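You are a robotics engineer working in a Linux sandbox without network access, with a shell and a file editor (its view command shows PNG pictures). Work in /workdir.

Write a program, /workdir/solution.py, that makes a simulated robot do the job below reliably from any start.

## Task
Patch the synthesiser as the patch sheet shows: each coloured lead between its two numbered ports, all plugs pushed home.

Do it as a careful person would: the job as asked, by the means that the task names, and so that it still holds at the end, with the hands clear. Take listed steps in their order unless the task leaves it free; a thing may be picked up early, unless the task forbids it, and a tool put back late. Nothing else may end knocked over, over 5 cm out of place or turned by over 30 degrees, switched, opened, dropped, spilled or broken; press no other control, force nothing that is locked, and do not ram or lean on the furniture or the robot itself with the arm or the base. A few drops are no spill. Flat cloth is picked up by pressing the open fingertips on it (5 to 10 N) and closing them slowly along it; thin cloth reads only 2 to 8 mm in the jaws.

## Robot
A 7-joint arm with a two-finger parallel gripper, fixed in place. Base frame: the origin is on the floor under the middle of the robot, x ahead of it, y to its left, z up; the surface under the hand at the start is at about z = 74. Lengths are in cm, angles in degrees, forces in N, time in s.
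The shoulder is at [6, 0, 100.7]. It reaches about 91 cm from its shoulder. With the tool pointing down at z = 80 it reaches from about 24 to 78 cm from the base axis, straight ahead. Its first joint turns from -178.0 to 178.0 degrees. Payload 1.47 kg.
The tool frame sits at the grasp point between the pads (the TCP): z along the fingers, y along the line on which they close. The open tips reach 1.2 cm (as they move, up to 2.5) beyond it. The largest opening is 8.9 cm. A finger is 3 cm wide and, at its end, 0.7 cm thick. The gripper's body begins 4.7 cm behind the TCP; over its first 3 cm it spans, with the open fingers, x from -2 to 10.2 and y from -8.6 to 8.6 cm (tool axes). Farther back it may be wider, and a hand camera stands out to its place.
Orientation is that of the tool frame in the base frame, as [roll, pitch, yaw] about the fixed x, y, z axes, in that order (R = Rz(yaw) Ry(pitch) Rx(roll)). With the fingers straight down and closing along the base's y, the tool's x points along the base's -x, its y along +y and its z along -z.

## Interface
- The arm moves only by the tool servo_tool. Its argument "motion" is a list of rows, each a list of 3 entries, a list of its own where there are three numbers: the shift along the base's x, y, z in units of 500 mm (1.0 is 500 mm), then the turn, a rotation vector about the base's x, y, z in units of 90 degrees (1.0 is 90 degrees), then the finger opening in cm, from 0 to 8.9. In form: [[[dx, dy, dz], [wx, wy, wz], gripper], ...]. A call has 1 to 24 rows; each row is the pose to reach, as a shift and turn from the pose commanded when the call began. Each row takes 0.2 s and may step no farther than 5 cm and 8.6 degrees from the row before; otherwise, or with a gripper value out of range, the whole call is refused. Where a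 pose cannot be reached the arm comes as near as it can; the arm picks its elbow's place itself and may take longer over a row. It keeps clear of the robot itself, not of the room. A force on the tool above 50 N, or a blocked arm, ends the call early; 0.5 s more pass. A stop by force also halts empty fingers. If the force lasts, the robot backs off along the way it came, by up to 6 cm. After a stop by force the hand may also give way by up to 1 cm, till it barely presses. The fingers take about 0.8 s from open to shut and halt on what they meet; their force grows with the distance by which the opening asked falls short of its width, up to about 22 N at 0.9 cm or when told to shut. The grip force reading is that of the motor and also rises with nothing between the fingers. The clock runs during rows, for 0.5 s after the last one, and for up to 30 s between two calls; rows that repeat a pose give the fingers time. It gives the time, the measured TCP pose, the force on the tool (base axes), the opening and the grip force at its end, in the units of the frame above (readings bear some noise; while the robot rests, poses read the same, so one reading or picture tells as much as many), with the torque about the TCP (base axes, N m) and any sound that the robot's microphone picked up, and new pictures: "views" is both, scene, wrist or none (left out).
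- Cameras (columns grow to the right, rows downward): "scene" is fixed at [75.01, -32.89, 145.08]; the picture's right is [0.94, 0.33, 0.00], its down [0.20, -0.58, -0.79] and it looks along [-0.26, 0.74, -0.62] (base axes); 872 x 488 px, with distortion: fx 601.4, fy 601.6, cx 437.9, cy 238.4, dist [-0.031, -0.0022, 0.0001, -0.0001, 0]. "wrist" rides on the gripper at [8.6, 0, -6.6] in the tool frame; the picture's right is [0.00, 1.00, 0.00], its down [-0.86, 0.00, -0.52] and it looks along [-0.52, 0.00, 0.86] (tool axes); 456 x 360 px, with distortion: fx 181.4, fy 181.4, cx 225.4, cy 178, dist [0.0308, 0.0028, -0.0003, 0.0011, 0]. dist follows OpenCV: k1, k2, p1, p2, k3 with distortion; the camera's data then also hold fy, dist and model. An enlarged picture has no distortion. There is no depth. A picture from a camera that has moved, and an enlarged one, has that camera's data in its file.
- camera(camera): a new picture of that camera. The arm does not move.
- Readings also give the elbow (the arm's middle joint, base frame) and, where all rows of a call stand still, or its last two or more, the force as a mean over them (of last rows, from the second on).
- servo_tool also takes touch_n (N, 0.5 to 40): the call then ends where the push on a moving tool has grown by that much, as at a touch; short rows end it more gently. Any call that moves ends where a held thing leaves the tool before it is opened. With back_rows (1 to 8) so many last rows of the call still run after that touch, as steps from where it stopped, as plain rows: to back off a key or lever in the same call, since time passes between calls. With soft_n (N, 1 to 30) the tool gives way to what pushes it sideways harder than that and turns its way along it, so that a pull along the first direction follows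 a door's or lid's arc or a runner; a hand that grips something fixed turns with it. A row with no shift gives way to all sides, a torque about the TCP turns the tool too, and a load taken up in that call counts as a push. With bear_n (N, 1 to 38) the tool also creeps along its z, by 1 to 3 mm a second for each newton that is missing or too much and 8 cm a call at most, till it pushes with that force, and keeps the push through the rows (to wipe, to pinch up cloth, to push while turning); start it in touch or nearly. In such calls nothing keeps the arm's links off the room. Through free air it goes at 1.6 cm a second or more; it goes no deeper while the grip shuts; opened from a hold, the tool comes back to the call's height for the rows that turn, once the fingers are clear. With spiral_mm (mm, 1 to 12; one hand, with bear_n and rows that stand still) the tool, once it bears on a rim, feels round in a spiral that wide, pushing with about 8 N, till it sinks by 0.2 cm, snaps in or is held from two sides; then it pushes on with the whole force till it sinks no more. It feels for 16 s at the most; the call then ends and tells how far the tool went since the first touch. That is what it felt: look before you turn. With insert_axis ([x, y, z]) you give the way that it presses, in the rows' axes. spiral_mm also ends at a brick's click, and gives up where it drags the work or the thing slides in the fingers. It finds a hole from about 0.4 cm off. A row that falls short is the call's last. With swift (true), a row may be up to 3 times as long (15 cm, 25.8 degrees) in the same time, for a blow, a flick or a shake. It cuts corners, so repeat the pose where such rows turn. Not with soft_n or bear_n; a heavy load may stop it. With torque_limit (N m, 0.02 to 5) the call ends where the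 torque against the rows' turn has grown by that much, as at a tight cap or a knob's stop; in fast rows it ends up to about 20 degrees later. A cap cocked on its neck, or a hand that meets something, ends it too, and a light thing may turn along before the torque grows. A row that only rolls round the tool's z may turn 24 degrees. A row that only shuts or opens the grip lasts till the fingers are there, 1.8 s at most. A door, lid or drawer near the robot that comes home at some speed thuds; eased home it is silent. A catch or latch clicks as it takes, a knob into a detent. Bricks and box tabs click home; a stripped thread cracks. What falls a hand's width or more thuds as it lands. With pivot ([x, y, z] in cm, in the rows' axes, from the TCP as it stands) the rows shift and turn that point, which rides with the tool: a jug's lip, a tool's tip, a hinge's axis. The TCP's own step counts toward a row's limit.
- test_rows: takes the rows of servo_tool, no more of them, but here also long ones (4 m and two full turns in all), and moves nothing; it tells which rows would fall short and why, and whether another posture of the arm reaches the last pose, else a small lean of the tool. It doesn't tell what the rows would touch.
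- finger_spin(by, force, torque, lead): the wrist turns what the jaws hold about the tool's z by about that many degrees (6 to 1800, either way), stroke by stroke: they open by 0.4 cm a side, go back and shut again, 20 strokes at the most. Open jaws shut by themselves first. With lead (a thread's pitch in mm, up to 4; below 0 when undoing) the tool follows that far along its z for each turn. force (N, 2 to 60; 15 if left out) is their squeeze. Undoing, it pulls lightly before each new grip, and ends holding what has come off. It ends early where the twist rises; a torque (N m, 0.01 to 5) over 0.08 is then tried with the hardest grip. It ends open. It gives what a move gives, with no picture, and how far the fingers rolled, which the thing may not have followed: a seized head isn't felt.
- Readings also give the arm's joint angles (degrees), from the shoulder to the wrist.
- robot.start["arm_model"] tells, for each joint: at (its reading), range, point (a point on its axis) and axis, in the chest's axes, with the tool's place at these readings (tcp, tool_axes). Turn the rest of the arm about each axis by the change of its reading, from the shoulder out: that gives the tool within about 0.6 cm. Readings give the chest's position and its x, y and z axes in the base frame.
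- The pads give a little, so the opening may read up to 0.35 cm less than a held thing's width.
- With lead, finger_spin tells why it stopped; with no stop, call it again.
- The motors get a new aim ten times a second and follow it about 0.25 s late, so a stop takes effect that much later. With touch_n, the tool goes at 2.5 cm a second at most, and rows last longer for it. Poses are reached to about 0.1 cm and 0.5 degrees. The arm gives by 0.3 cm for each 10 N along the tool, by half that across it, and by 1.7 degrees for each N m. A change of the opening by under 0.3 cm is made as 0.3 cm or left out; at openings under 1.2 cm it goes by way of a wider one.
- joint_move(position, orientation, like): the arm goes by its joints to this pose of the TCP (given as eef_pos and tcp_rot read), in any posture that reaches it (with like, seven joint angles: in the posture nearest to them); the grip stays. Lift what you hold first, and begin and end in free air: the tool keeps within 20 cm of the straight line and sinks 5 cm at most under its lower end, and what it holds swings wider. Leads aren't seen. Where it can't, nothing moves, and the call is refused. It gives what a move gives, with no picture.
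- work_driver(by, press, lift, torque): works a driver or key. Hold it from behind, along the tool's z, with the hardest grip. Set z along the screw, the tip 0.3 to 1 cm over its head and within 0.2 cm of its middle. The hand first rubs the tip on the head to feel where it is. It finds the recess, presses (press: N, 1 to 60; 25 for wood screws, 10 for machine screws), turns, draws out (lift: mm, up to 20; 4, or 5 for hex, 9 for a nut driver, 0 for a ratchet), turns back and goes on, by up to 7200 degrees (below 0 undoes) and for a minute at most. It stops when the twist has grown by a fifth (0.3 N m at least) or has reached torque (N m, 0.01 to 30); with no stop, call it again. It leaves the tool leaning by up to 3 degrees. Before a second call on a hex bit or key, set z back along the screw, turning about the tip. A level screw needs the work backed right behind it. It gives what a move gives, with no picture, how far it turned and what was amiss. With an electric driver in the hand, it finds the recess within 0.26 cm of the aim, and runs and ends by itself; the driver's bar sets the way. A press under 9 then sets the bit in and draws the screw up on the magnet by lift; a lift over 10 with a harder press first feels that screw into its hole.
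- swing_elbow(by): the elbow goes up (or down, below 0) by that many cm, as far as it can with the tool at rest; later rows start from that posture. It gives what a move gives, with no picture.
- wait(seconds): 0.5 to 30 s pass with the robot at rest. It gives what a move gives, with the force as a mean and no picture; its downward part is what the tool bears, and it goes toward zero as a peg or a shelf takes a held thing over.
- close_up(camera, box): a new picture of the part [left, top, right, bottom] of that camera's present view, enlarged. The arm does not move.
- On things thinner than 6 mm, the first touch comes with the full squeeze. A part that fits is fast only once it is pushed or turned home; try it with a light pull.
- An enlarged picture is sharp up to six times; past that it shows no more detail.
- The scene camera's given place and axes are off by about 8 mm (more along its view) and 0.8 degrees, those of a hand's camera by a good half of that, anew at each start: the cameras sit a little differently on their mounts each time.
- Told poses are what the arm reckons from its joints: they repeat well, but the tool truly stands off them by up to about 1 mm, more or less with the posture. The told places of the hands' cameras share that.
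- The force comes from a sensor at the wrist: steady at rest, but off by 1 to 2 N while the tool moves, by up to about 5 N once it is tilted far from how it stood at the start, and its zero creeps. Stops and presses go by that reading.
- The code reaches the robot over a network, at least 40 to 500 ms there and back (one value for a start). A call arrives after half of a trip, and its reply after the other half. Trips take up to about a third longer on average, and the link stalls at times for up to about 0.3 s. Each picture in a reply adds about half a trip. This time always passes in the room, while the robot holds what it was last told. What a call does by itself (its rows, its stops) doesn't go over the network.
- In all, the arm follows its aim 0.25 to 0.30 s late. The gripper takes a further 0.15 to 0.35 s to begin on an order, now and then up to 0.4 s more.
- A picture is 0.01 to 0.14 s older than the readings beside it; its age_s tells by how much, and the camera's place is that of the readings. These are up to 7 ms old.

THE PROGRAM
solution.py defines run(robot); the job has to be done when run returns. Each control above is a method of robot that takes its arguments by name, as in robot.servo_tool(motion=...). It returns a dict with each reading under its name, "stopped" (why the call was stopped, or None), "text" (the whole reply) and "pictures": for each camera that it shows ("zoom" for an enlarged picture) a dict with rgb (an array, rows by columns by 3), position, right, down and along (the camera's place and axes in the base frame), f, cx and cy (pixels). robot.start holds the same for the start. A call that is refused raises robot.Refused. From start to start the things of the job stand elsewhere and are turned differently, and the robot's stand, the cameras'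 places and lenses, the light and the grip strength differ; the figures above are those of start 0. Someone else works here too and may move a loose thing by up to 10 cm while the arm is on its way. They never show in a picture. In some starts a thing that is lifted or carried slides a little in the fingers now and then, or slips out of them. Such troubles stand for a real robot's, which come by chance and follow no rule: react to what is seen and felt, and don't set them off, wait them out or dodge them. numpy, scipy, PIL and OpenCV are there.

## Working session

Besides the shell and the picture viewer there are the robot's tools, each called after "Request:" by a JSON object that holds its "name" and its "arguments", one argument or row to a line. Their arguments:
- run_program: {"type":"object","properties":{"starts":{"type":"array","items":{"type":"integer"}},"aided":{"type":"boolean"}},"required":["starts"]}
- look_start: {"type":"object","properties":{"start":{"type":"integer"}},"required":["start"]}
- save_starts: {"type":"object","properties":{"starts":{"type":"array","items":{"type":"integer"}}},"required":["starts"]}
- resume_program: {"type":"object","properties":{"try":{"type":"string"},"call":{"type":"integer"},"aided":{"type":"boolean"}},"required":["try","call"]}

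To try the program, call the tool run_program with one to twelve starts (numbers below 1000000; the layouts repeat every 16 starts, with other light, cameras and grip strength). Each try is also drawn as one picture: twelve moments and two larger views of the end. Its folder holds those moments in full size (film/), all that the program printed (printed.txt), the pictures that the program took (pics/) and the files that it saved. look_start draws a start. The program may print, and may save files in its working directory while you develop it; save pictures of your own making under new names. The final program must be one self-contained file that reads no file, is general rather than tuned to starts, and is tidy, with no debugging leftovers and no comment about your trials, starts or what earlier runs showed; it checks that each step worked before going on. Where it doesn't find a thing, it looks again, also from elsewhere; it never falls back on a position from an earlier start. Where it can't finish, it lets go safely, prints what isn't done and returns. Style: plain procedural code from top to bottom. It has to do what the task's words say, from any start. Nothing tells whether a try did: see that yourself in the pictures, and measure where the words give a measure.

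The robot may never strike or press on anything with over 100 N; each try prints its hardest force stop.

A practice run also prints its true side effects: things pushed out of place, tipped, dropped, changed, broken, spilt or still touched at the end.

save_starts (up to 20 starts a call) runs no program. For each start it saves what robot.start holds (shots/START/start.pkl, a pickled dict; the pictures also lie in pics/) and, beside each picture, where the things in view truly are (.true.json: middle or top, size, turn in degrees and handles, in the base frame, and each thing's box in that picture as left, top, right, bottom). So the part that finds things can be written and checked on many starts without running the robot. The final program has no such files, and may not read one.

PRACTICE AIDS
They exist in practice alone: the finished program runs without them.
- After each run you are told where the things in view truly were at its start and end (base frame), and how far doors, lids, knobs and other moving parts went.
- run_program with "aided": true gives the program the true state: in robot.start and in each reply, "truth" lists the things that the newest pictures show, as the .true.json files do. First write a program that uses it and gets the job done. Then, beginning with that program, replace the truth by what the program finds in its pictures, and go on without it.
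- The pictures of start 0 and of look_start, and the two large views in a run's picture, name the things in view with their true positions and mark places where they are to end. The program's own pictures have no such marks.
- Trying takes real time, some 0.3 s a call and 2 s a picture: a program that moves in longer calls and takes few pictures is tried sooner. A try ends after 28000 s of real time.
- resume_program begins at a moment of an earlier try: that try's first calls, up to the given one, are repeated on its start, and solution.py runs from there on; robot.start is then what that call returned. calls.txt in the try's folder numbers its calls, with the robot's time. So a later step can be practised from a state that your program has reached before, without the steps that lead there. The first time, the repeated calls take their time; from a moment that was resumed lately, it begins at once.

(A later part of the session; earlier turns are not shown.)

View /workdir/v/w.png

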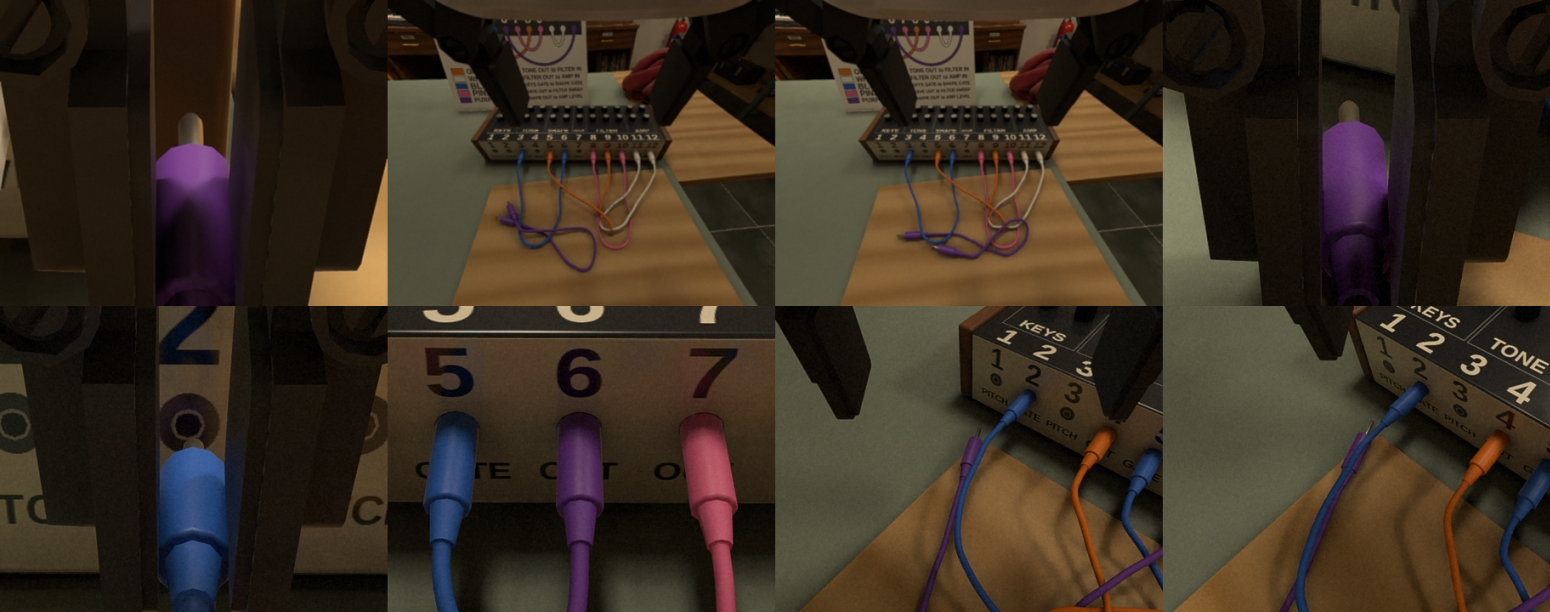

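View /workdir/v/w1.png

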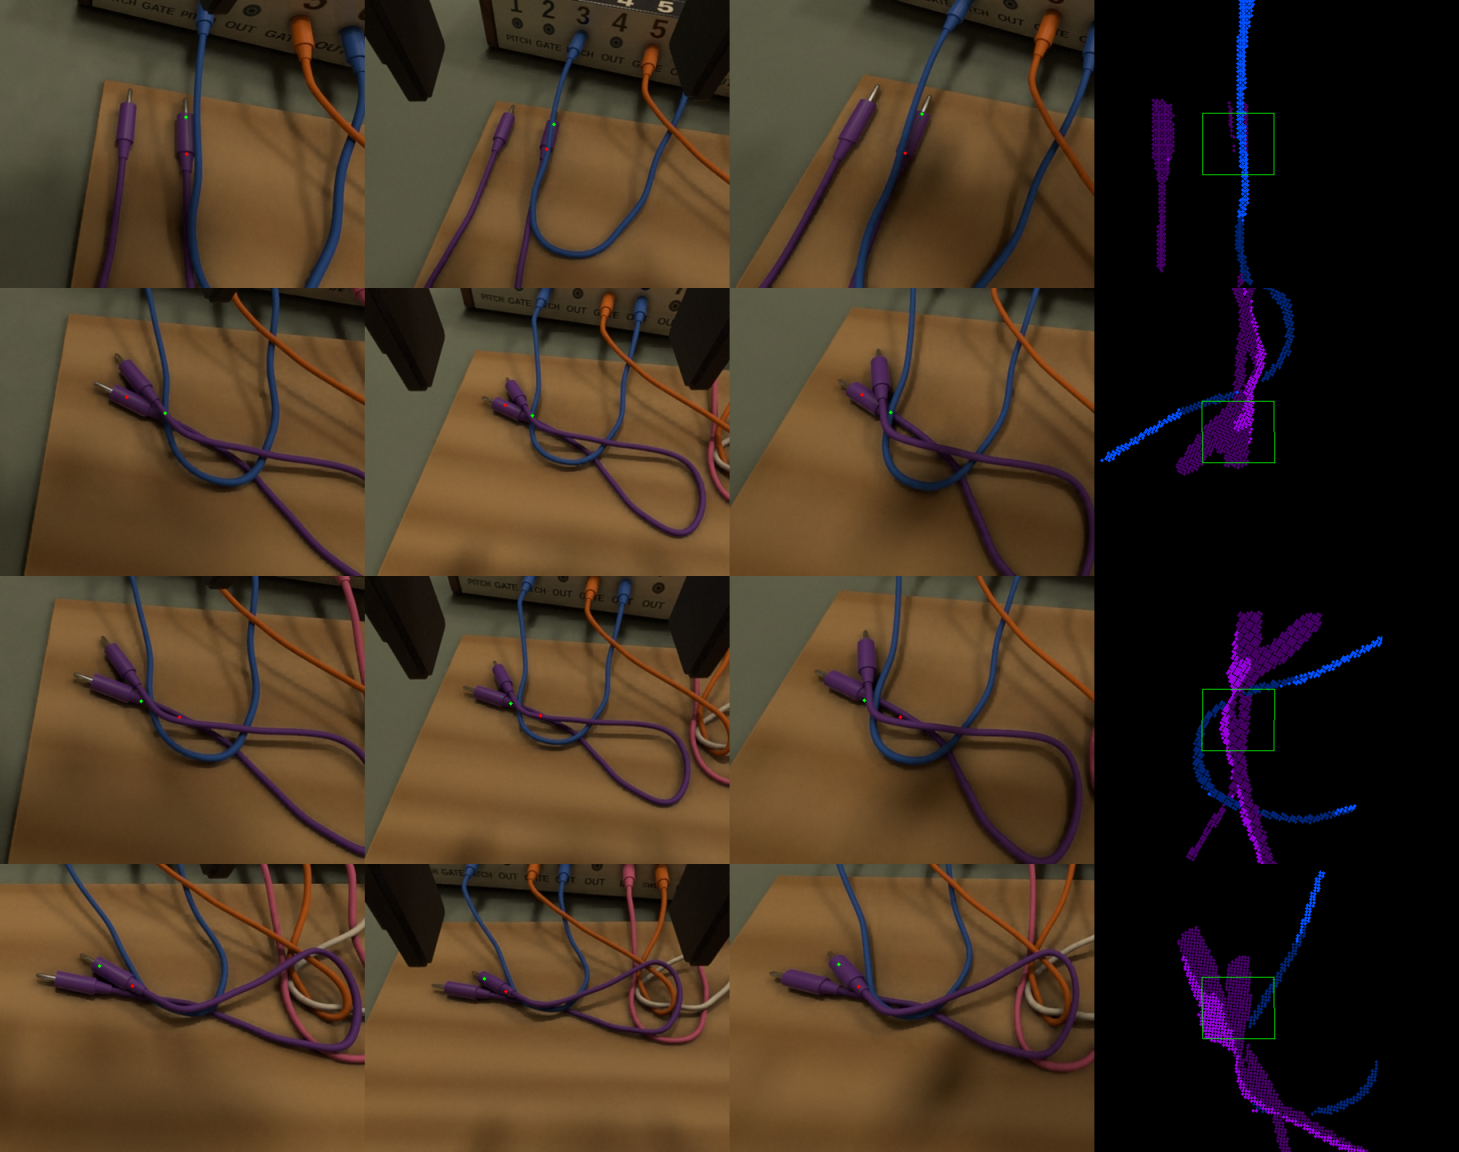

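```bash
cd /workdir && ls && wc -l src/*.py && cat src/40_synth.py
```

```text
__pycache__
ba.pkl
build.sh
coarse.pkl
depth.py
dev.py
dev_test_faults.py
edit.py
ins.py
lg.sh
lib.py
pics
pushes.sh
runs
shots
solution.py
src
src_010
src_013
start0
t1.py
t10.py
t11.py
t12.py
t13.py
t14.py
t15.py
t16.py
t17.py
t18.py
t19.py
t2.py
t20.py
t21.py
t22.py
t23.py
t24.py
t25.py
t3.py
t4.py
t5.py
t6.py
t7.py
t7b.py
t7c.py
t8.py
t9.py
v
vs.py
  152 src/10_base.py
  144 src/20_arm.py
   25 src/25_board.py
   73 src/30_sheet.py
  167 src/40_synth.py
  221 src/50_leads.py
  144 src/60_look.py
  274 src/70_handle.py
  139 src/90_run.py
   92 src/dev_log.py
 1431 total
# ---------------------------------------------------------------- the synthesiser's row of ports

def port_places(synth):
    """synth is (x, y, z, heading): the middle of the row and the way into the ports. Port 1 comes first."""
    return synth[:3] + ((np.arange(PORTS) - (PORTS - 1) / 2) * PITCH)[:, None] * rightward(synth[3])


def disc_score(face, cell):
    """How much darker each spot of a flattened panel is than its surround on every side."""
    k = int(1.0 / cell)
    y, x = np.mgrid[-k:k + 1, -k:k + 1] * cell
    r, angle = np.hypot(x, y), np.arctan2(y, x)
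    masks = [r < 0.45] + [(r > 0.68) & (r < 0.95) & (np.cos(angle - q * np.pi / 4) > 0.9) for q in range(8)]
    means = [cv2.filter2D(face, -1, m.astype(np.float32) / np.float32(m.sum())) for m in masks]
    return np.min(means[1:], axis=0) - means[0]


def search_ports(pic, near, heading, turn=36.0, depth=16.0, aside=18.0):
    """The best row of twelve dark discs round a guessed place, and how many of them show."""
    grey, cell = log_grey(pic), PITCH / 16
    span = 16 * (PORTS - 1)
    best = (-np.inf, None, 0)
    for h in heading + np.arange(-turn, turn + 1, 2.0):
        for d in np.arange(-depth, depth + 0.1, 0.5):
            grid = plane(at_height(near, TABLE + PORT_HEIGHT) + d * ahead(h), rightward(h), -UP,
                         span * cell + 2 * aside, 3.6, cell)
            score = np.clip(disc_score(sample(pic, grey, grid), cell), -0.1, 0.5)
            width = score.shape[1] - span
            each = np.array([score[5:-5, 16 * k:16 * k + width] for k in range(PORTS)])
            total = each.sum(0)
            j, i = np.unravel_index(total.argmax(), total.shape)
            if total[j, i] > best[0]:
                best = (total[j, i], np.r_[grid[j + 5, i + span // 2], h], int((each[:, j, i] > 0.15).sum()))
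    return best[1], best[2]


def sight_port(pic, grey, place, heading, reach):
    """The pixel at the middle of the port's dark disc near a place, or None if it doesn't show."""
    right = rightward(heading)
    if not in_view(pic, place + 0.95 * np.array([right, -right, UP, -UP])).all():
        return None
    grid = plane(place, right, -UP, 2 + 2 * reach, 2 + 2 * reach, 0.05)
    score = disc_score(sample(pic, grey, grid), 0.05)[20:-20, 20:-20]
    j, i = np.unravel_index(score.argmax(), score.shape)
    if score[j, i] < 0.2 or min(i, j) == 0 or max(i, j) == len(score) - 1:
        return None
    middle = grid[j + 20, i + 20]
    y, x = np.mgrid[-38:39, -38:39] * 0.025
    r = np.hypot(x, y)
    rim = (r > 0.72) & (r < 0.95)
    for _ in range(3):
        patch = sample(pic, grey, plane(middle, right, -UP, 1.9, 1.9, 0.025))
        a, b, c = np.linalg.lstsq(np.c_[np.ones(rim.sum()), x[rim], y[rim]], patch[rim], rcond=None)[0]
        dark = a + b * x + c * y - patch
        weight = np.clip(1.6 * dark / max(np.median(dark[(r > 0.3) & (r < 0.42)]), 0.05) - 0.3, 0, 1)
        weight = np.where(r < 0.35, 1.0, weight) * (r < 0.75)
        middle = middle + (right * (weight * x).sum() - UP * (weight * y).sum()) / weight.sum()
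    if abs(np.sqrt(weight.sum() / np.pi) * 0.025 - DISC_RADIUS) > 0.07:
        return None
    return project(pic, middle)


def sight_ports(pic, synth, reach):
    """Indices and pixels of the free ports that show near where they are expected."""
    grey = log_grey(pic)
    seen = [(k, sight_port(pic, grey, place, synth[3], reach)) for k, place in enumerate(port_places(synth))]
    seen = [(k, uv) for k, uv in seen if uv is not None]
    return np.array([k for k, _ in seen], int), np.array([uv for _, uv in seen]).reshape(-1, 2)


def port_misfit(pic, synth, seen):
    """Distances between sighted and expected ports, as angles of view in milliradians."""
    return ((project(pic, port_places(synth)[seen[0]]) - seen[1]) * 1000 / pic["f"]).ravel()


def fit_synth_and_mount(pics, synth):
    """The synthesiser's place and the error of the camera's mount that fit all these views best."""
    x = np.r_[synth, np.zeros(6)]
    for reach in (1.0, 0.6, 0.4):
        seen = [sight_ports(remounted(pic, x[4:]), x[:4], reach) for pic in pics]

        def misfit(v):
            return np.concatenate([port_misfit(remounted(pic, v[4:]), v[:4], s) for pic, s in zip(pics, seen)]
                                  + [v[4:] * 3.0, [(v[2] - TABLE - PORT_HEIGHT) * 2.0]])

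        fit = least_squares(misfit, x, loss="soft_l1", f_scale=1.5)
        x = fit.x
    return x[:4], x[4:], sum(len(s[0]) for s in seen), float(np.median(np.abs(fit.fun)))


def refit_synth(pic, synth):
    """The synthesiser's place on the table from the ports in one more view, and how many of them fit."""
    place = synth
    for reach in (0.9, 0.4):
        seen = sight_ports(pic, place, reach)
        place = least_squares(lambda v: np.r_[port_misfit(pic, v, seen), (v - synth) * [1.0, 1.0, 50.0, 0.5]],
                              place, loss="soft_l1", f_scale=1.5).x
    return place, np.sum(np.abs(port_misfit(pic, place, seen)).reshape(-1, 2).max(1) < 8)


def sight_ring(pic, place, heading):
    """The middle of the bright ring round a port's hole near that place, or None if it doesn't show."""
    r = np.hypot(*np.mgrid[-20:21, -20:21]) * 0.025
    bright, dark = (r > 0.21) & (r < 0.29), (r < 0.17) | ((r > 0.33) & (r < 0.5))
    grid = plane(place, rightward(heading), -UP, 1.8, 1.8, 0.025)
    score = cv2.matchTemplate(sample(pic, log_grey(pic), grid), np.float32(bright / bright.sum() - dark / dark.sum()),
                              cv2.TM_CCOEFF_NORMED)
    j, i = np.unravel_index(score.argmax(), score.shape)
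    return grid[j + 20, i + 20] if score[j, i] > 0.3 else None


def lettering(pic, grey, synth, spare=0.0):
    """The band of print above the ports, which no plug hides, as it shows if the synthesiser stands there."""
    band = sample(pic, grey, plane(synth[:3] + 1.75 * UP, rightward(synth[3]), -UP, 36.0 + 2 * spare, 2.0, 0.125))
    return cv2.GaussianBlur(band, (0, 0), 0.8) - cv2.blur(band, (17, 5))


def track_synth(job, pic):
    """The synthesiser's place by its lettering, searched for widely if it has been moved; None if not found."""
    grey = log_grey(pic)

    def misfit(v):
        band = lettering(pic, grey, np.r_[v[:2], job.synth[2], v[2]])
        return (band / np.linalg.norm(band) - job.lettering / np.linalg.norm(job.lettering)).ravel()

    for turn, reach in ((3.0, 1.5), (24.0, 12.0)):
        best = (-np.inf, None)
        for heading in job.synth[3] + np.arange(-turn, turn + 0.1, 1.0):
            for depth in np.arange(-reach, reach + 0.1, 0.3):
                middle = job.synth[:3] + depth * ahead(heading)
                scores = cv2.matchTemplate(lettering(pic, grey, np.r_[middle, heading], reach), job.lettering,
                                           cv2.TM_CCOEFF_NORMED)[0]
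                if scores.max() > best[0]:
                    aside = scores.argmax() * 0.125 - reach
                    best = (scores.max(), np.r_[(middle + aside * rightward(heading))[:2], heading])
        fit = minimize(lambda v: misfit(v) @ misfit(v), best[1], method="Nelder-Mead",
                       options=dict(initial_simplex=best[1] + np.vstack([np.zeros(3), np.diag([0.1, 0.1, 0.4])]),
                                    xatol=0.005, fatol=1e-4))
        note(job, "track", fit.x - job.synth[[0, 1, 3]], 1 - fit.fun / 2)  #DEV
        if 1 - fit.fun / 2 > 0.6:
            return np.r_[fit.x[:2], job.synth[2], fit.x[2]]
    return None


def survey_synth(job, near, heading):
    """Find the ports, and use them from several sides to learn how the camera sits on the hand."""
    job.mount = np.zeros(6)
    pics = [wrist_picture(job)]
    synth, count = search_ports(pics[0], near, heading)
    if count < PORTS - 2:
        return False
    for back, aside, height, turn, lean, roll in ((11, 0, 14, 0, 48, 0), (7, -5, 8, 0, 20, -12),
                                                  (7, 7, 8, 22, 20, 10), (10, 0, 7, 0, 0, 0)):
        position = synth[:3] - back * ahead(synth[3]) + job.side * aside * rightward(synth[3]) + height * UP
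        rotation = hand(easy_heading(job, position, synth[3] + job.side * turn, 0.0), lean, job.side * roll)
        if within_reach(job, [(position, rotation)]) and move(job, position, rotation, rest=3):
            pics.append(wrist_picture(job))
            pics.append(wrist_close_up(job, synth[:3], 2.0))
    synth, mount, count, misfit = fit_synth_and_mount(pics, synth)
    note(job, "survey", synth, mount, count, misfit)  #DEV
    if len(pics) < 5 or count < 3 * PORTS or misfit > 3.0:
        return False
    job.synth, job.mount, job.lettering = synth, mount, None
    return True
```

```bash
cd /workdir && cat lg.sh vs.py && ls runs | tail -20 && grep -nE "survey|track|refit|==" runs/013_start30/out.txt | cut -c1-220 | head -60
```

```text
#!/bin/bash
# compact log: lg.sh run [pattern]
grep -E "^ *[0-9.]+ +(${2:-==|order|survey|sheet|relay|pinch|spiral|refused})|Error|Traceback" /workdir/runs/$1/out.txt | cut -c1-${3:-120}
"""view stash entries: vs.py run idx..."""
from lib import *
job,P,S=load_run(sys.argv[1]); ims=[]
for i in map(int,sys.argv[2:]):
    e=S[i]; job.synth=e['synth']; job.seated=e['seated']; row_=[]
    for j in e['views']:
        p=pic_of(job,P[j]); im=p['rgb'].copy()
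        if 'plug' in e:
            pl=e['plug']
            for b in (0,BARREL): cv2.circle(im,tuple(map(int,project(p,pl[:3]-b*plug_axis(pl)))),2,(0,255,0) if b==0 else (255,0,0),-1)
        for u in project(p,e.get('path',np.zeros((0,3)))).astype(int): cv2.circle(im,tuple(map(int,u)),1,(0,255,255),-1)
        row_.append(im[::-1,::-1])
    if 'chart' in e:
        c=draw_chart(e['chart'],e['plug'],e.get('path'),22 if 'path' in e else 14)
        row_.append(c[:360,:456])
    else:
        d=29 if len(e['views'])==1 else 19
        row_.append(show(with_shares(job,p,d))[::-1,::-1])
    ims+=row_+[np.zeros((2,2,3),np.uint8)]*(4-len(row_))
dev.sheet(ims,4,scale=0.8)
010_start0
010_start10
010_start3
010_start8
011_start17
011_start31
012_start17
012_start31
013_start18
013_start20
013_start21
013_start22
013_start23
013_start25
013_start27
013_start28
013_start29
013_start30
013_start33
013_start47
4:   8.3    pic 0 survey_synth
6:  12.9    pic 1 survey_synth
7:  12.9    pic 2 survey_synth
9:  17.4    pic 3 survey_synth
10:  17.4    pic 4 survey_synth
12:  21.6    pic 5 survey_synth
13:  21.6    pic 6 survey_synth
15:  25.8    pic 7 survey_synth
16:  25.8    pic 8 survey_synth
17:  25.8 survey [64.3, 27.19, 77.64, 37.12] [0.34, 0.29, 0.12, 0.65, -0.58, -0.08] 77 0.66
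25:  38.5 track [-0.01, -0.04, 0.02] 1.00
57:  94.8 refit [0.0, 0.0, 0.0]
100: 136.1 == white 11 None
103: 139.2 track [0.2, 0.03, 0.53] 0.98
130: 182.3 == white 10 no clean grip
133: 184.8 track [-0.01, -0.01, 0.01] 0.98
164: 233.2 refit [0.0, 0.0, 0.05]
198: 266.4 == white 10 None
201: 270.2 track [0.02, 0.03, -0.0] 0.98
236: 330.3 refit [0.0, 0.0, 0.0]
270: 363.0 == pink 9 None
273: 366.0 track [-0.01, -0.0, -0.01] 0.98
307: 422.2 refit [0.02, -0.02, 0.05]
344: 458.8 == pink 7 None
347: 461.5 track [0.0, 0.0, 0.01] 0.98
382: 517.1 refit [0.03, -0.04, 0.08]
419: 552.6 == blue 2 None
422: 555.8 track [0.0, -0.02, -0.05] 0.98
459: 609.3 refit [-0.02, 0.02, 0.1]
493: 642.2 == blue 5 None
499: 651.0 track [0.01, 0.01, 0.05] 0.98
536: 709.8 refit [0.02, -0.02, 0.0]
563: 755.5 == orange 8 None
566: 759.0 track [0.0, -0.0, 0.05] 0.98
600: 816.7 refit [0.0, 0.0, 0.05]
639: 855.4 == orange 4 None
642: 858.3 track [0.02, 0.0, 0.05] 0.98
680: 926.3 refit None
687: 951.3 == purple 12 port not seen
690: 954.0 track [-0.02, 0.02, -0.06] 0.98
722:1010.3 == purple 6 no clean grip
728:1025.7 track [-0.01, -0.01, -0.08] 0.98
762:1084.7 == purple 12 drawn clear
765:1089.5 track [0.01, 0.03, 0.01] 0.98
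817:1178.3 == purple 12 no way to take it
823:1193.0 track [-0.01, -0.01, -0.01] 0.99
871:1263.8 == purple 12 no way to take it
877:1278.6 track [0.02, 0.0, 0.08] 0.98
925:1349.6 == purple 12 no way to take it
931:1364.4 track [-0.0, 0.02, -0.09] 0.99
953:1405.2 == purple 12 no clean grip
959:1414.1 track [-0.01, -0.04, 0.09] 0.98
992:1470.2 == purple 12 drawn clear
998:1480.6 track [0.01, 0.02, -0.05] 0.98
1022:1526.5 == purple 12 no clean grip
1028:1535.6 track [-0.03, 0.01, 0.03] 0.98
1064:1601.4 == purple 12 drawn clear
1070:1612.3 track [0.04, -0.02, 0.01] 0.98
1075:1619.1 track [-0.01, 0.01, -0.01] 0.98
```

```bash
cd /workdir && cat src/10_base.py src/20_arm.py src/25_board.py src/60_look.py
```

```text
"""Patch the synthesiser as its patch sheet shows. Lengths in cm, angles in degrees, forces in N."""
from itertools import combinations, permutations
from types import SimpleNamespace

import cv2
import numpy as np
from scipy.optimize import least_squares, minimize
from scipy.spatial.transform import Rotation

UP = np.array([0.0, 0.0, 1.0])
SHOULDER = np.array([6.0, 0.0, 100.7])
TABLE = 74.0
BOARD = TABLE + 0.4
BOARD_SIZE = (39.0, 20.5)
TAN = np.array([0.33, -0.55])
BOARD_TINTS = [[0.17, -0.27], [0.39, -0.79]]
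TABLE_TINTS = [[-0.12, -0.03], [-0.05, -0.24]]
PALE_TINTS = [[-0.015, 0.035], [0.03, -0.07]]

PORTS = 12
PITCH = 3.1
PORT_HEIGHT = 3.6
DISC_RADIUS = 0.56
SYNTH_TOP = TABLE + 7.7
SYNTH_HALF_WIDTH = 21.0

PIN = 1.4
BARREL = 2.5
RELIEF = 1.1
RADIUS = 0.55
RELIEF_RADIUS = 0.36
CABLE = 0.175
PLUG_PARTS = [[(0.0, RADIUS), (BARREL, RADIUS)], [(BARREL, 0.42), (BARREL + RELIEF, 0.27)],
              [(BARREL + RELIEF, CABLE), (BARREL + RELIEF + 0.8, CABLE)]]
UNSURE_PARTS = [[(-PIN, 0.2), (-0.1, 0.2)], [(BARREL + RELIEF + 0.9, 0.5), (BARREL + RELIEF + 1.6, 0.8)]]
GRASP_BEHIND = 1.9
CHART_CELL = 0.15
LOG = []  #DEV

FINGERTIP = 2.5
FINGER_WIDTH = 3.0
FINGER_THICKNESS = 0.7
HAND_POINTS = np.array([[x, y, z] for xs, half, z in (((-1.5, 1.5), 1.8, 2.5), ((-1.5, 1.5), 4.5, -1.5),
                                                      ((-2.0, 4.0, 10.2), 7.0, -4.7))
                        for x in xs for y in (-half, 0.0, half)])
LEANS = (3.0, 8.0, 13.0, 18.0)
CRUISE = TABLE + 12.5
CARRY = TABLE + PORT_HEIGHT + 2.6
STAND_OFF = 2.3
SNAG = 5.0
FIRM = 18.0
ATTEMPTS = 10
OPEN = 8.9
STRADDLE = 2.1
PINCH = 1.4
SHUT = 0.0


# ---------------------------------------------------------------- geometry

def unit(vectors):
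    return vectors / np.linalg.norm(vectors, axis=-1, keepdims=True)


def ahead(heading):
    return np.array([np.cos(np.radians(heading)), np.sin(np.radians(heading)), 0.0])


def rightward(heading):
    return ahead(heading - 90.0)


def bearing(vector):
    return float(np.degrees(np.arctan2(vector[1], vector[0])))


def wrap(angle):
    return (angle + 180.0) % 360.0 - 180.0


def at_height(point, z):
    return np.array([point[0], point[1], z])


def hand(heading, lean, roll=0.0):
    """Tool orientation: fingers down, leaning towards the heading, the camera behind them."""
    down = Rotation.from_matrix(np.diag([-1.0, 1.0, -1.0]))
    return Rotation.from_euler("ZXY", [heading, roll, -lean], degrees=True) * down


def camera_axes(pic):
    return np.array([pic["right"], pic["down"], pic["along"]], float)


def project(pic, points):
    """Pixels of points given in the base frame; points behind the camera land far outside."""
    q = (np.asarray(points, float) - pic["position"]) @ camera_axes(pic).T
    depth = np.maximum(q[..., 2], 1e-3)
    x, y = np.clip(q[..., 0] / depth, -4, 4), np.clip(q[..., 1] / depth, -4, 4)
    if pic.get("dist") is not None:
        k1, k2, p1, p2, k3 = pic["dist"]
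        r2 = np.minimum(x * x + y * y, 4.0)
        radial = 1 + r2 * (k1 + r2 * (k2 + r2 * k3))
        x, y = (x * radial + 2 * p1 * x * y + p2 * (r2 + 2 * x * x),
                y * radial + 2 * p2 * x * y + p1 * (r2 + 2 * y * y))
    return np.stack([pic["cx"] + pic["f"] * x, pic["cy"] + pic.get("fy", pic["f"]) * y], -1)


def in_view(pic, points, margin=0.0):
    uv = project(pic, points)
    rows, cols = pic["rgb"].shape[:2]
    return np.all((uv >= margin) & (uv <= np.array([cols, rows]) - 1 - margin), axis=-1)


def rays(pic, pixels):
    """Directions in the base frame of these pixels."""
    lens = np.array([[pic["f"], 0, pic["cx"]], [0, pic.get("fy", pic["f"]), pic["cy"]], [0, 0, 1]], float)
    dist = np.zeros(5) if pic.get("dist") is None else np.array(pic["dist"], float)
    flat = cv2.undistortPoints(np.array(pixels, float).reshape(-1, 1, 2), lens, dist).reshape(-1, 2)
    return unit(np.c_[flat, np.ones(len(flat))] @ camera_axes(pic))


def sample(pic, image, points):
    """Values of an image taken by this camera at a two-dimensional array of points."""
    uv = project(pic, points).astype(np.float32)
    return cv2.remap(image, uv[..., 0], uv[..., 1], cv2.INTER_LINEAR)


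def plane(middle, across, down, width, height, cell):
    """A grid of points on a plane, rows by columns by 3."""
    xs = (np.arange(round(width / cell) + 1) - round(width / cell) / 2) * cell
    ys = (np.arange(round(height / cell) + 1) - round(height / cell) / 2) * cell
    return middle + xs[None, :, None] * across + ys[:, None, None] * down


def remounted(pic, mount):
    """The picture with its camera shifted and turned by the error of its mount."""
    axes = camera_axes(pic)
    right, down, along = Rotation.from_rotvec(mount[3:], degrees=True).as_matrix() @ axes
    return dict(pic, position=np.asarray(pic["position"]) + mount[:3] @ axes, right=right, down=down, along=along)


def log_grey(pic):
    return np.log(pic["rgb"].astype(np.float32).mean(2) + 8)


def tint(rgb):
    """Colour without its brightness: the logarithms of red and of blue over green."""
    logs = np.log(np.asarray(rgb, np.float32) + 4)
    return logs[..., [0, 2]] - logs[..., [1]]


# ---------------------------------------------------------------- moving and taking pictures

def tool_pose(job):
    return (np.array(job.last["eef_pos"], float),
            Rotation.from_euler("xyz", job.last["tcp_rot"], degrees=True))


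def felt_force(job):
    return np.array(job.last.get("mean force", job.last["force"]), float)


def row(shift, turn, grip):
    return [[float(v) / 50 for v in shift], [float(v) / 90 for v in turn], float(grip)]


def servo(job, rows, **options):
    job.last = job.robot.servo_tool(motion=rows, **options)
    job.grip = rows[-1][2]
    trace(job)  #DEV
    return job.last["stopped"] is None


def nudge(job, shift=(0, 0, 0), turn=(0, 0, 0), grip=None, steps=1, rest=1, **options):
    """A short move from the pose last commanded."""
    grip = job.grip if grip is None else grip
    rows = [row(np.multiply(shift, k / steps), np.multiply(turn, k / steps), grip) for k in range(1, steps + 1)]
    return servo(job, rows + rows[-1:] * rest, **options)


def raise_elbow(job):
    """Bring the elbow back up from wherever the last joint's limit has pushed it."""
    try:
        job.last = job.robot.swing_elbow(by=25.0)
    except job.robot.Refused as why:
        note(job, "refused", why)  #DEV
        return
    trace(job)  #DEV


def meets_itself(job):
    return "robot's body" in (job.last["stopped"] or "")


def move(job, position, rotation, grip=None, stride=3.5, rest=1, **options):
    """A straight move through free air; tells whether the tool got there."""
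    for _ in range(4):
        here, turned = tool_pose(job)
        shift, turn = position - here, (rotation * turned.inv()).as_rotvec(degrees=True)
        steps = int(max(np.linalg.norm(shift) / stride, np.linalg.norm(turn) / 7.0)) + 1
        part = min(1.0, 20 / steps)
        if nudge(job, shift * part, turn * part, grip, min(steps, 20), rest, **options):
            if part == 1.0:
                break
        elif meets_itself(job):
            raise_elbow(job)
        else:
            return False
    here, turned = tool_pose(job)
    return np.linalg.norm(here - position) < 0.5 and (rotation * turned.inv()).magnitude() < np.radians(3)


def within_reach(job, poses):
    """Whether the arm, in its present posture, can pass through these poses."""
    here, turned = tool_pose(job)
    rows = [row(p - here, (r * turned.inv()).as_rotvec(degrees=True), job.grip) for p, r in poses]
    text = job.robot.test_rows(motion=rows)["text"]
    if "every row is in reach" not in text: note(job, "reach", text)  #DEV
    return "every row is in reach" in text


def change_posture(job, position, rotation, side):
    """Go by the joints to a pose in free air, with the last joint wound to the given side."""
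    last_joint = 180.0 * side - off_radial(position, bearing(rotation.apply([-1.0, 0.0, 0.0])))
    like = [bearing(position - SHOULDER), 15.0, 0.0, 105.0, 0.0, 70.0, last_joint]
    try:
        job.last = job.robot.joint_move(position=position.tolist(), like=like,
                                        orientation=rotation.as_euler("xyz", degrees=True).tolist())
    except job.robot.Refused as why:
        note(job, "refused", why)  #DEV
        return False
    trace(job)  #DEV
    job.side = side
    return job.last["stopped"] is None


def off_radial(position, heading):
    """How far a heading is from straight away from the shoulder, where the last joint is at its limit."""
    return wrap(heading - bearing(position - SHOULDER))


def easy_heading(job, position, heading, margin):
    """The heading nearest to a wanted one that the last joint allows at this place."""
    return bearing(position - SHOULDER) + job.side * max(job.side * off_radial(position, heading), margin)


def rise(job, height=CRUISE):
    here, turned = tool_pose(job)
    return here[2] > height - 0.5 or move(job, at_height(here, height), turned, rest=0)


def take_view_from(job, position, rotation):
    """Bring the open hand to a pose above the work and let it settle."""
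    return rise(job) and within_reach(job, [(position, rotation)]) and move(job, position, rotation, OPEN, rest=2)


def take_view_with_eye(job, eye, rotation):
    """Likewise, at cruising height, with the camera over a given spot."""
    return take_view_from(job, at_height(eye - rotation.apply(job.lens["position"]), CRUISE), rotation)


def at_tool(job, pic):
    """A picture of the hand camera, with its place reckoned from the tool's last reading."""
    here, turned = tool_pose(job)
    axes = {axis: turned.apply(job.lens[axis]) for axis in ("right", "down", "along")}
    return remounted(dict(pic, position=here + turned.apply(job.lens["position"]), **axes), job.mount)


def from_hand(job, pic):
    """A picture of the hand camera with what is known about its mount."""
    keep(job, pic)  #DEV
    return remounted(pic, job.mount)


def wrist_picture(job):
    return from_hand(job, job.robot.camera(camera="wrist")["pictures"]["wrist"])


def wrist_close_up(job, point, times):
    """An enlarged picture of the hand camera round a point in the base frame."""
    pic = at_tool(job, job.lens)
    size = np.array(pic["rgb"].shape[1::-1], float)
    corner = np.clip(project(pic, point) - size / times / 2, 0, size - size / times)
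    box = [int(round(v)) for v in (*corner, *(corner + size / times))]
    return from_hand(job, job.robot.close_up(camera="wrist", box=box)["pictures"]["zoom"])


def lens_on_tool(reply):
    """The hand camera's data in the tool frame."""
    pic = reply["pictures"]["wrist"]
    back = Rotation.from_euler("xyz", reply["tcp_rot"], degrees=True).inv()
    return dict(pic, position=back.apply(np.asarray(pic["position"]) - reply["eef_pos"]),
                **{axis: back.apply(np.array(pic[axis], float)) for axis in ("right", "down", "along")})


# ---------------------------------------------------------------- the board with the leads

def search_board(pic):
    """The middle and heading of a tan oblong streaked with thin leads, or None."""
    grid = plane(at_height(SHOULDER, BOARD), rightward(90.0), -ahead(90.0), 180.0, 180.0, 0.25)
    rgb = sample(pic, pic["rgb"], grid)
    shade, lit = tint(rgb), rgb.max(2) > 0.35 * np.percentile(pic["rgb"].max(2), 90)
    tan = lit & (np.abs(shade - TAN) < [0.15, 0.23]).all(2)
    streaks = lit & (cv2.morphologyEx(shade[..., 1], cv2.MORPH_TOPHAT, np.ones((7, 7), np.uint8)) > 0.3)
    tan, streaks, grid = (cv2.resize(np.float32(m), None, fx=0.25, fy=0.25, interpolation=cv2.INTER_AREA)
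                          for m in (tan, streaks, grid))
    offsets = plane(np.zeros(3), rightward(90.0), -ahead(90.0), 52.0, 52.0, 1.0)
    best = (0.33, None)
    for heading in np.arange(0.0, 180.0, 3.0):
        beyond = np.maximum(np.abs(offsets @ rightward(heading)) - BOARD_SIZE[0] / 2,
                            np.abs(offsets @ ahead(heading)) - BOARD_SIZE[1] / 2)
        inside, border = (np.float32(m / m.sum()) for m in (beyond < 0, (beyond > 0.3) & (beyond < 2.3)))
        score = cv2.filter2D(tan, -1, inside - border) * np.minimum(45 * cv2.filter2D(streaks * tan, -1, inside), 1)
        j, i = np.unravel_index(score.argmax(), score.shape)
        if score[j, i] > best[0]:
            away = (grid[j, i] - SHOULDER) @ ahead(heading) > 0
            best = (score[j, i], (grid[j, i].astype(float), heading if away else heading - 180.0))
    return best[1]


# ---------------------------------------------------------------- looking round

def find_work(job):
    """Find the board from the scene camera or else with the hand's, then the ports and the sheet."""
    start, upright = tool_pose(job)
    board = search_board(job.robot.start["pictures"]["scene"])
    for azimuth in (None, 30.0, -10.0, 70.0, -50.0):
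        if azimuth is not None:
            position = at_height(SHOULDER + 42 * ahead(azimuth), max(start[2], TABLE + 30))
            if not (rise(job, TABLE + 20) and change_posture(job, position, hand(azimuth + 15, 0.0), 1)):
                continue
            nudge(job)
            board = search_board(wrist_picture(job))
        if board is None:
            continue
        middle, heading = board
        note(job, "board", middle, heading)  #DEV
        front = middle + 4 * ahead(heading)
        side = 1 if off_radial(front, heading) > 0 else -1
        if (change_posture(job, front + 22 * UP, hand(heading, 25.0), side)
                and move(job, front + 16.5 * UP, hand(heading, 25.0), OPEN, rest=3)
                and survey_synth(job, middle + 19 * ahead(heading), heading) and read_sheet(job)):
            return True
    return False


def overview_pose(job, back=14.0, aside=0.0):
    synth = job.synth
    position = synth[:3] - back * ahead(synth[3]) + aside * rightward(synth[3]) + 20 * UP
    return position, hand(easy_heading(job, position, synth[3], 5.0), 10.0)


def wind_arm(job, side):
    """High over the work, wind the last joint to a side and undo any twist that the shoulder has gathered."""
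    if side != job.side or abs(job.last["joint angles"][2]) > 30.0:
        rise(job, TABLE + 20)
        take_view_from(job, *overview_pose(job))
        job.side = side
        if not change_posture(job, *overview_pose(job), side):
            job.side = 1 if job.last["joint angles"][6] > 0 else -1


def overview(job):
    """A view of all leads and ports, in which the synthesiser's place is brought up to date; None if it is gone."""
    for back in (14.0, 14.0, 19.0, 14.0):
        offset = off_radial(overview_pose(job)[0], job.synth[3])
        wind_arm(job, job.side if job.side * offset > -10.0 else -job.side)
        position, rotation = overview_pose(job, back)
        if not take_view_from(job, position, rotation):
            if not (rise(job, TABLE + 20) and change_posture(job, position, rotation, job.side) and nudge(job)):
                continue
        pic = wrist_picture(job)
        if job.lettering is None:
            synth, count = refit_synth(pic, job.synth)
            if count < PORTS - 2:
                synth, count = search_ports(pic, job.synth[:3], job.synth[3])
                job.synth = synth if count >= PORTS - 2 else job.synth
                continue
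            job.lettering = lettering(pic, log_grey(pic), synth)
        synth = track_synth(job, pic)
        if synth is None:
            continue
        moved = np.abs(port_places(synth) - port_places(job.synth)).max()
        job.synth = synth
        if moved < 2.0:
            return with_shares(job, pic, 29.0)
    return None


def loose_plugs(job, view, k):
    """The loose plugs of lead k that an overview shows, from left to right."""
    plugs = find_plugs(job, [view], k, job.synth[:3] - 15 * ahead(job.synth[3]), 68.0, 34.0)
    return sorted(plugs[:len(free_ports(job, k))], key=lambda plug: plug[:3] @ rightward(job.synth[3]))


def search_lead(job, k, attempt):
    """The loose plugs of lead k as they show from other places than that of the overview."""
    for back, aside in np.roll([(12.0, -14.0), (24.0, 0.0), (12.0, 14.0)], attempt, axis=0):
        if take_view_from(job, *overview_pose(job, back, aside)):
            plugs = loose_plugs(job, with_shares(job, wrist_picture(job), 29.0), k)
            if plugs:
                return plugs
    return []


def close_looks(job, point, times, turn=20.0):
    """Three enlarged views down on a point, far enough apart to tell heights."""
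    views, heading = [], bearing(point - SHOULDER) + turn * job.side
    for back, aside in ((7.0, -7.0), (14.0, 0.5), (6.0, 7.0)):
        for farther in (0.0, 3.0, 6.0):
            eye = point - (back + farther) * ahead(heading) + aside * rightward(heading)
            if take_view_with_eye(job, eye, hand(heading, 4.0)):
                pic = wrist_close_up(job, point, times)
                views.append(with_shares(job, pic, np.linalg.norm(point - pic["position"])))
                break
    return views


def held_view(job, nose):
    here, turned = tool_pose(job)
    return at_tool(job, wrist_close_up(job, here + turned.apply(nose) + 0.5 * UP, 6.0))


def sight_nose(job, pic, nose, axis):
    """Where the held plug's front end shows near where it should be, in the tool frame; None if it doesn't."""
    here, turned = tool_pose(job)
    across = np.array([0.0, 1.0, 0.0])
    shifts, asides = np.mgrid[-0.6:0.61:0.02, -0.24:0.25:0.03].reshape(2, -1, 1)
    contrast = rim_contrast(pic, here + turned.apply(nose + shifts * axis + asides * across), turned.apply(axis))
    best = np.argmax(contrast / (1 + (shifts[:, 0] / 0.3) ** 4))
    note(job, "nose", nose, shifts[best, 0], contrast[best], asides[best, 0])  #DEV
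    if contrast[best] < 0.2 or abs(shifts[best, 0]) > 0.4:
        return None
    return nose + asides[best] * across + shifts[best] * (0.25 * axis + 0.67 * np.cross(across, axis))


def crescent(pic, place, heading):
    """How far a plug stands out of its port, by how much of the port's dark disc shows above its barrel."""
    rgb = cv2.GaussianBlur(pic["rgb"].astype(np.float32), (0, 0), 0.7)
    top, right = place + RADIUS * UP, rightward(heading)
    strip = sample(pic, rgb, plane(top - 0.35 * ahead(heading), right, -ahead(heading), 0.4, 1.1, 0.02)).mean(1)
    panel = sample(pic, rgb, plane(top, right, -UP, 1.5, 0.3, 0.05))[:, np.r_[:5, -5:0]]
    light = (strip / (np.median(panel, axis=(0, 1)) + 1)).max(1)
    return 0.02 * float(np.clip((0.65 - light) / 0.25, 0, 1).sum())


def inspect_port(job, port):
    """How far the plug in a port stands out: infinitely far if the port is empty, None if neither shows."""
    place, heading = port_places(job.synth)[port], job.synth[3]
    for back, lean in ((13.0, 13.0), (16.0, 22.0)):
        eye = place - back * ahead(heading)
        if not take_view_with_eye(job, eye, hand(easy_heading(job, place, heading, 8.0), lean)):
            continue
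        pic = wrist_close_up(job, place - ahead(heading), 5.0)
        barrel = plane(place - 1.8 * ahead(heading) + RADIUS * UP, rightward(heading), ahead(heading), 0.6, 1.2, 0.1)
        colour = np.nan_to_num(shares_at([with_shares(job, pic, back + 5.0)], barrel)[..., job.seated[port]]).mean()
        note(job, "seat", port + 1, colour, crescent(pic, place, heading))  #DEV
        if colour > 0.3:
            return crescent(pic, place, heading)
        if sight_port(pic, log_grey(pic), place, heading, 0.4) is not None:
            return np.inf
    return None
```

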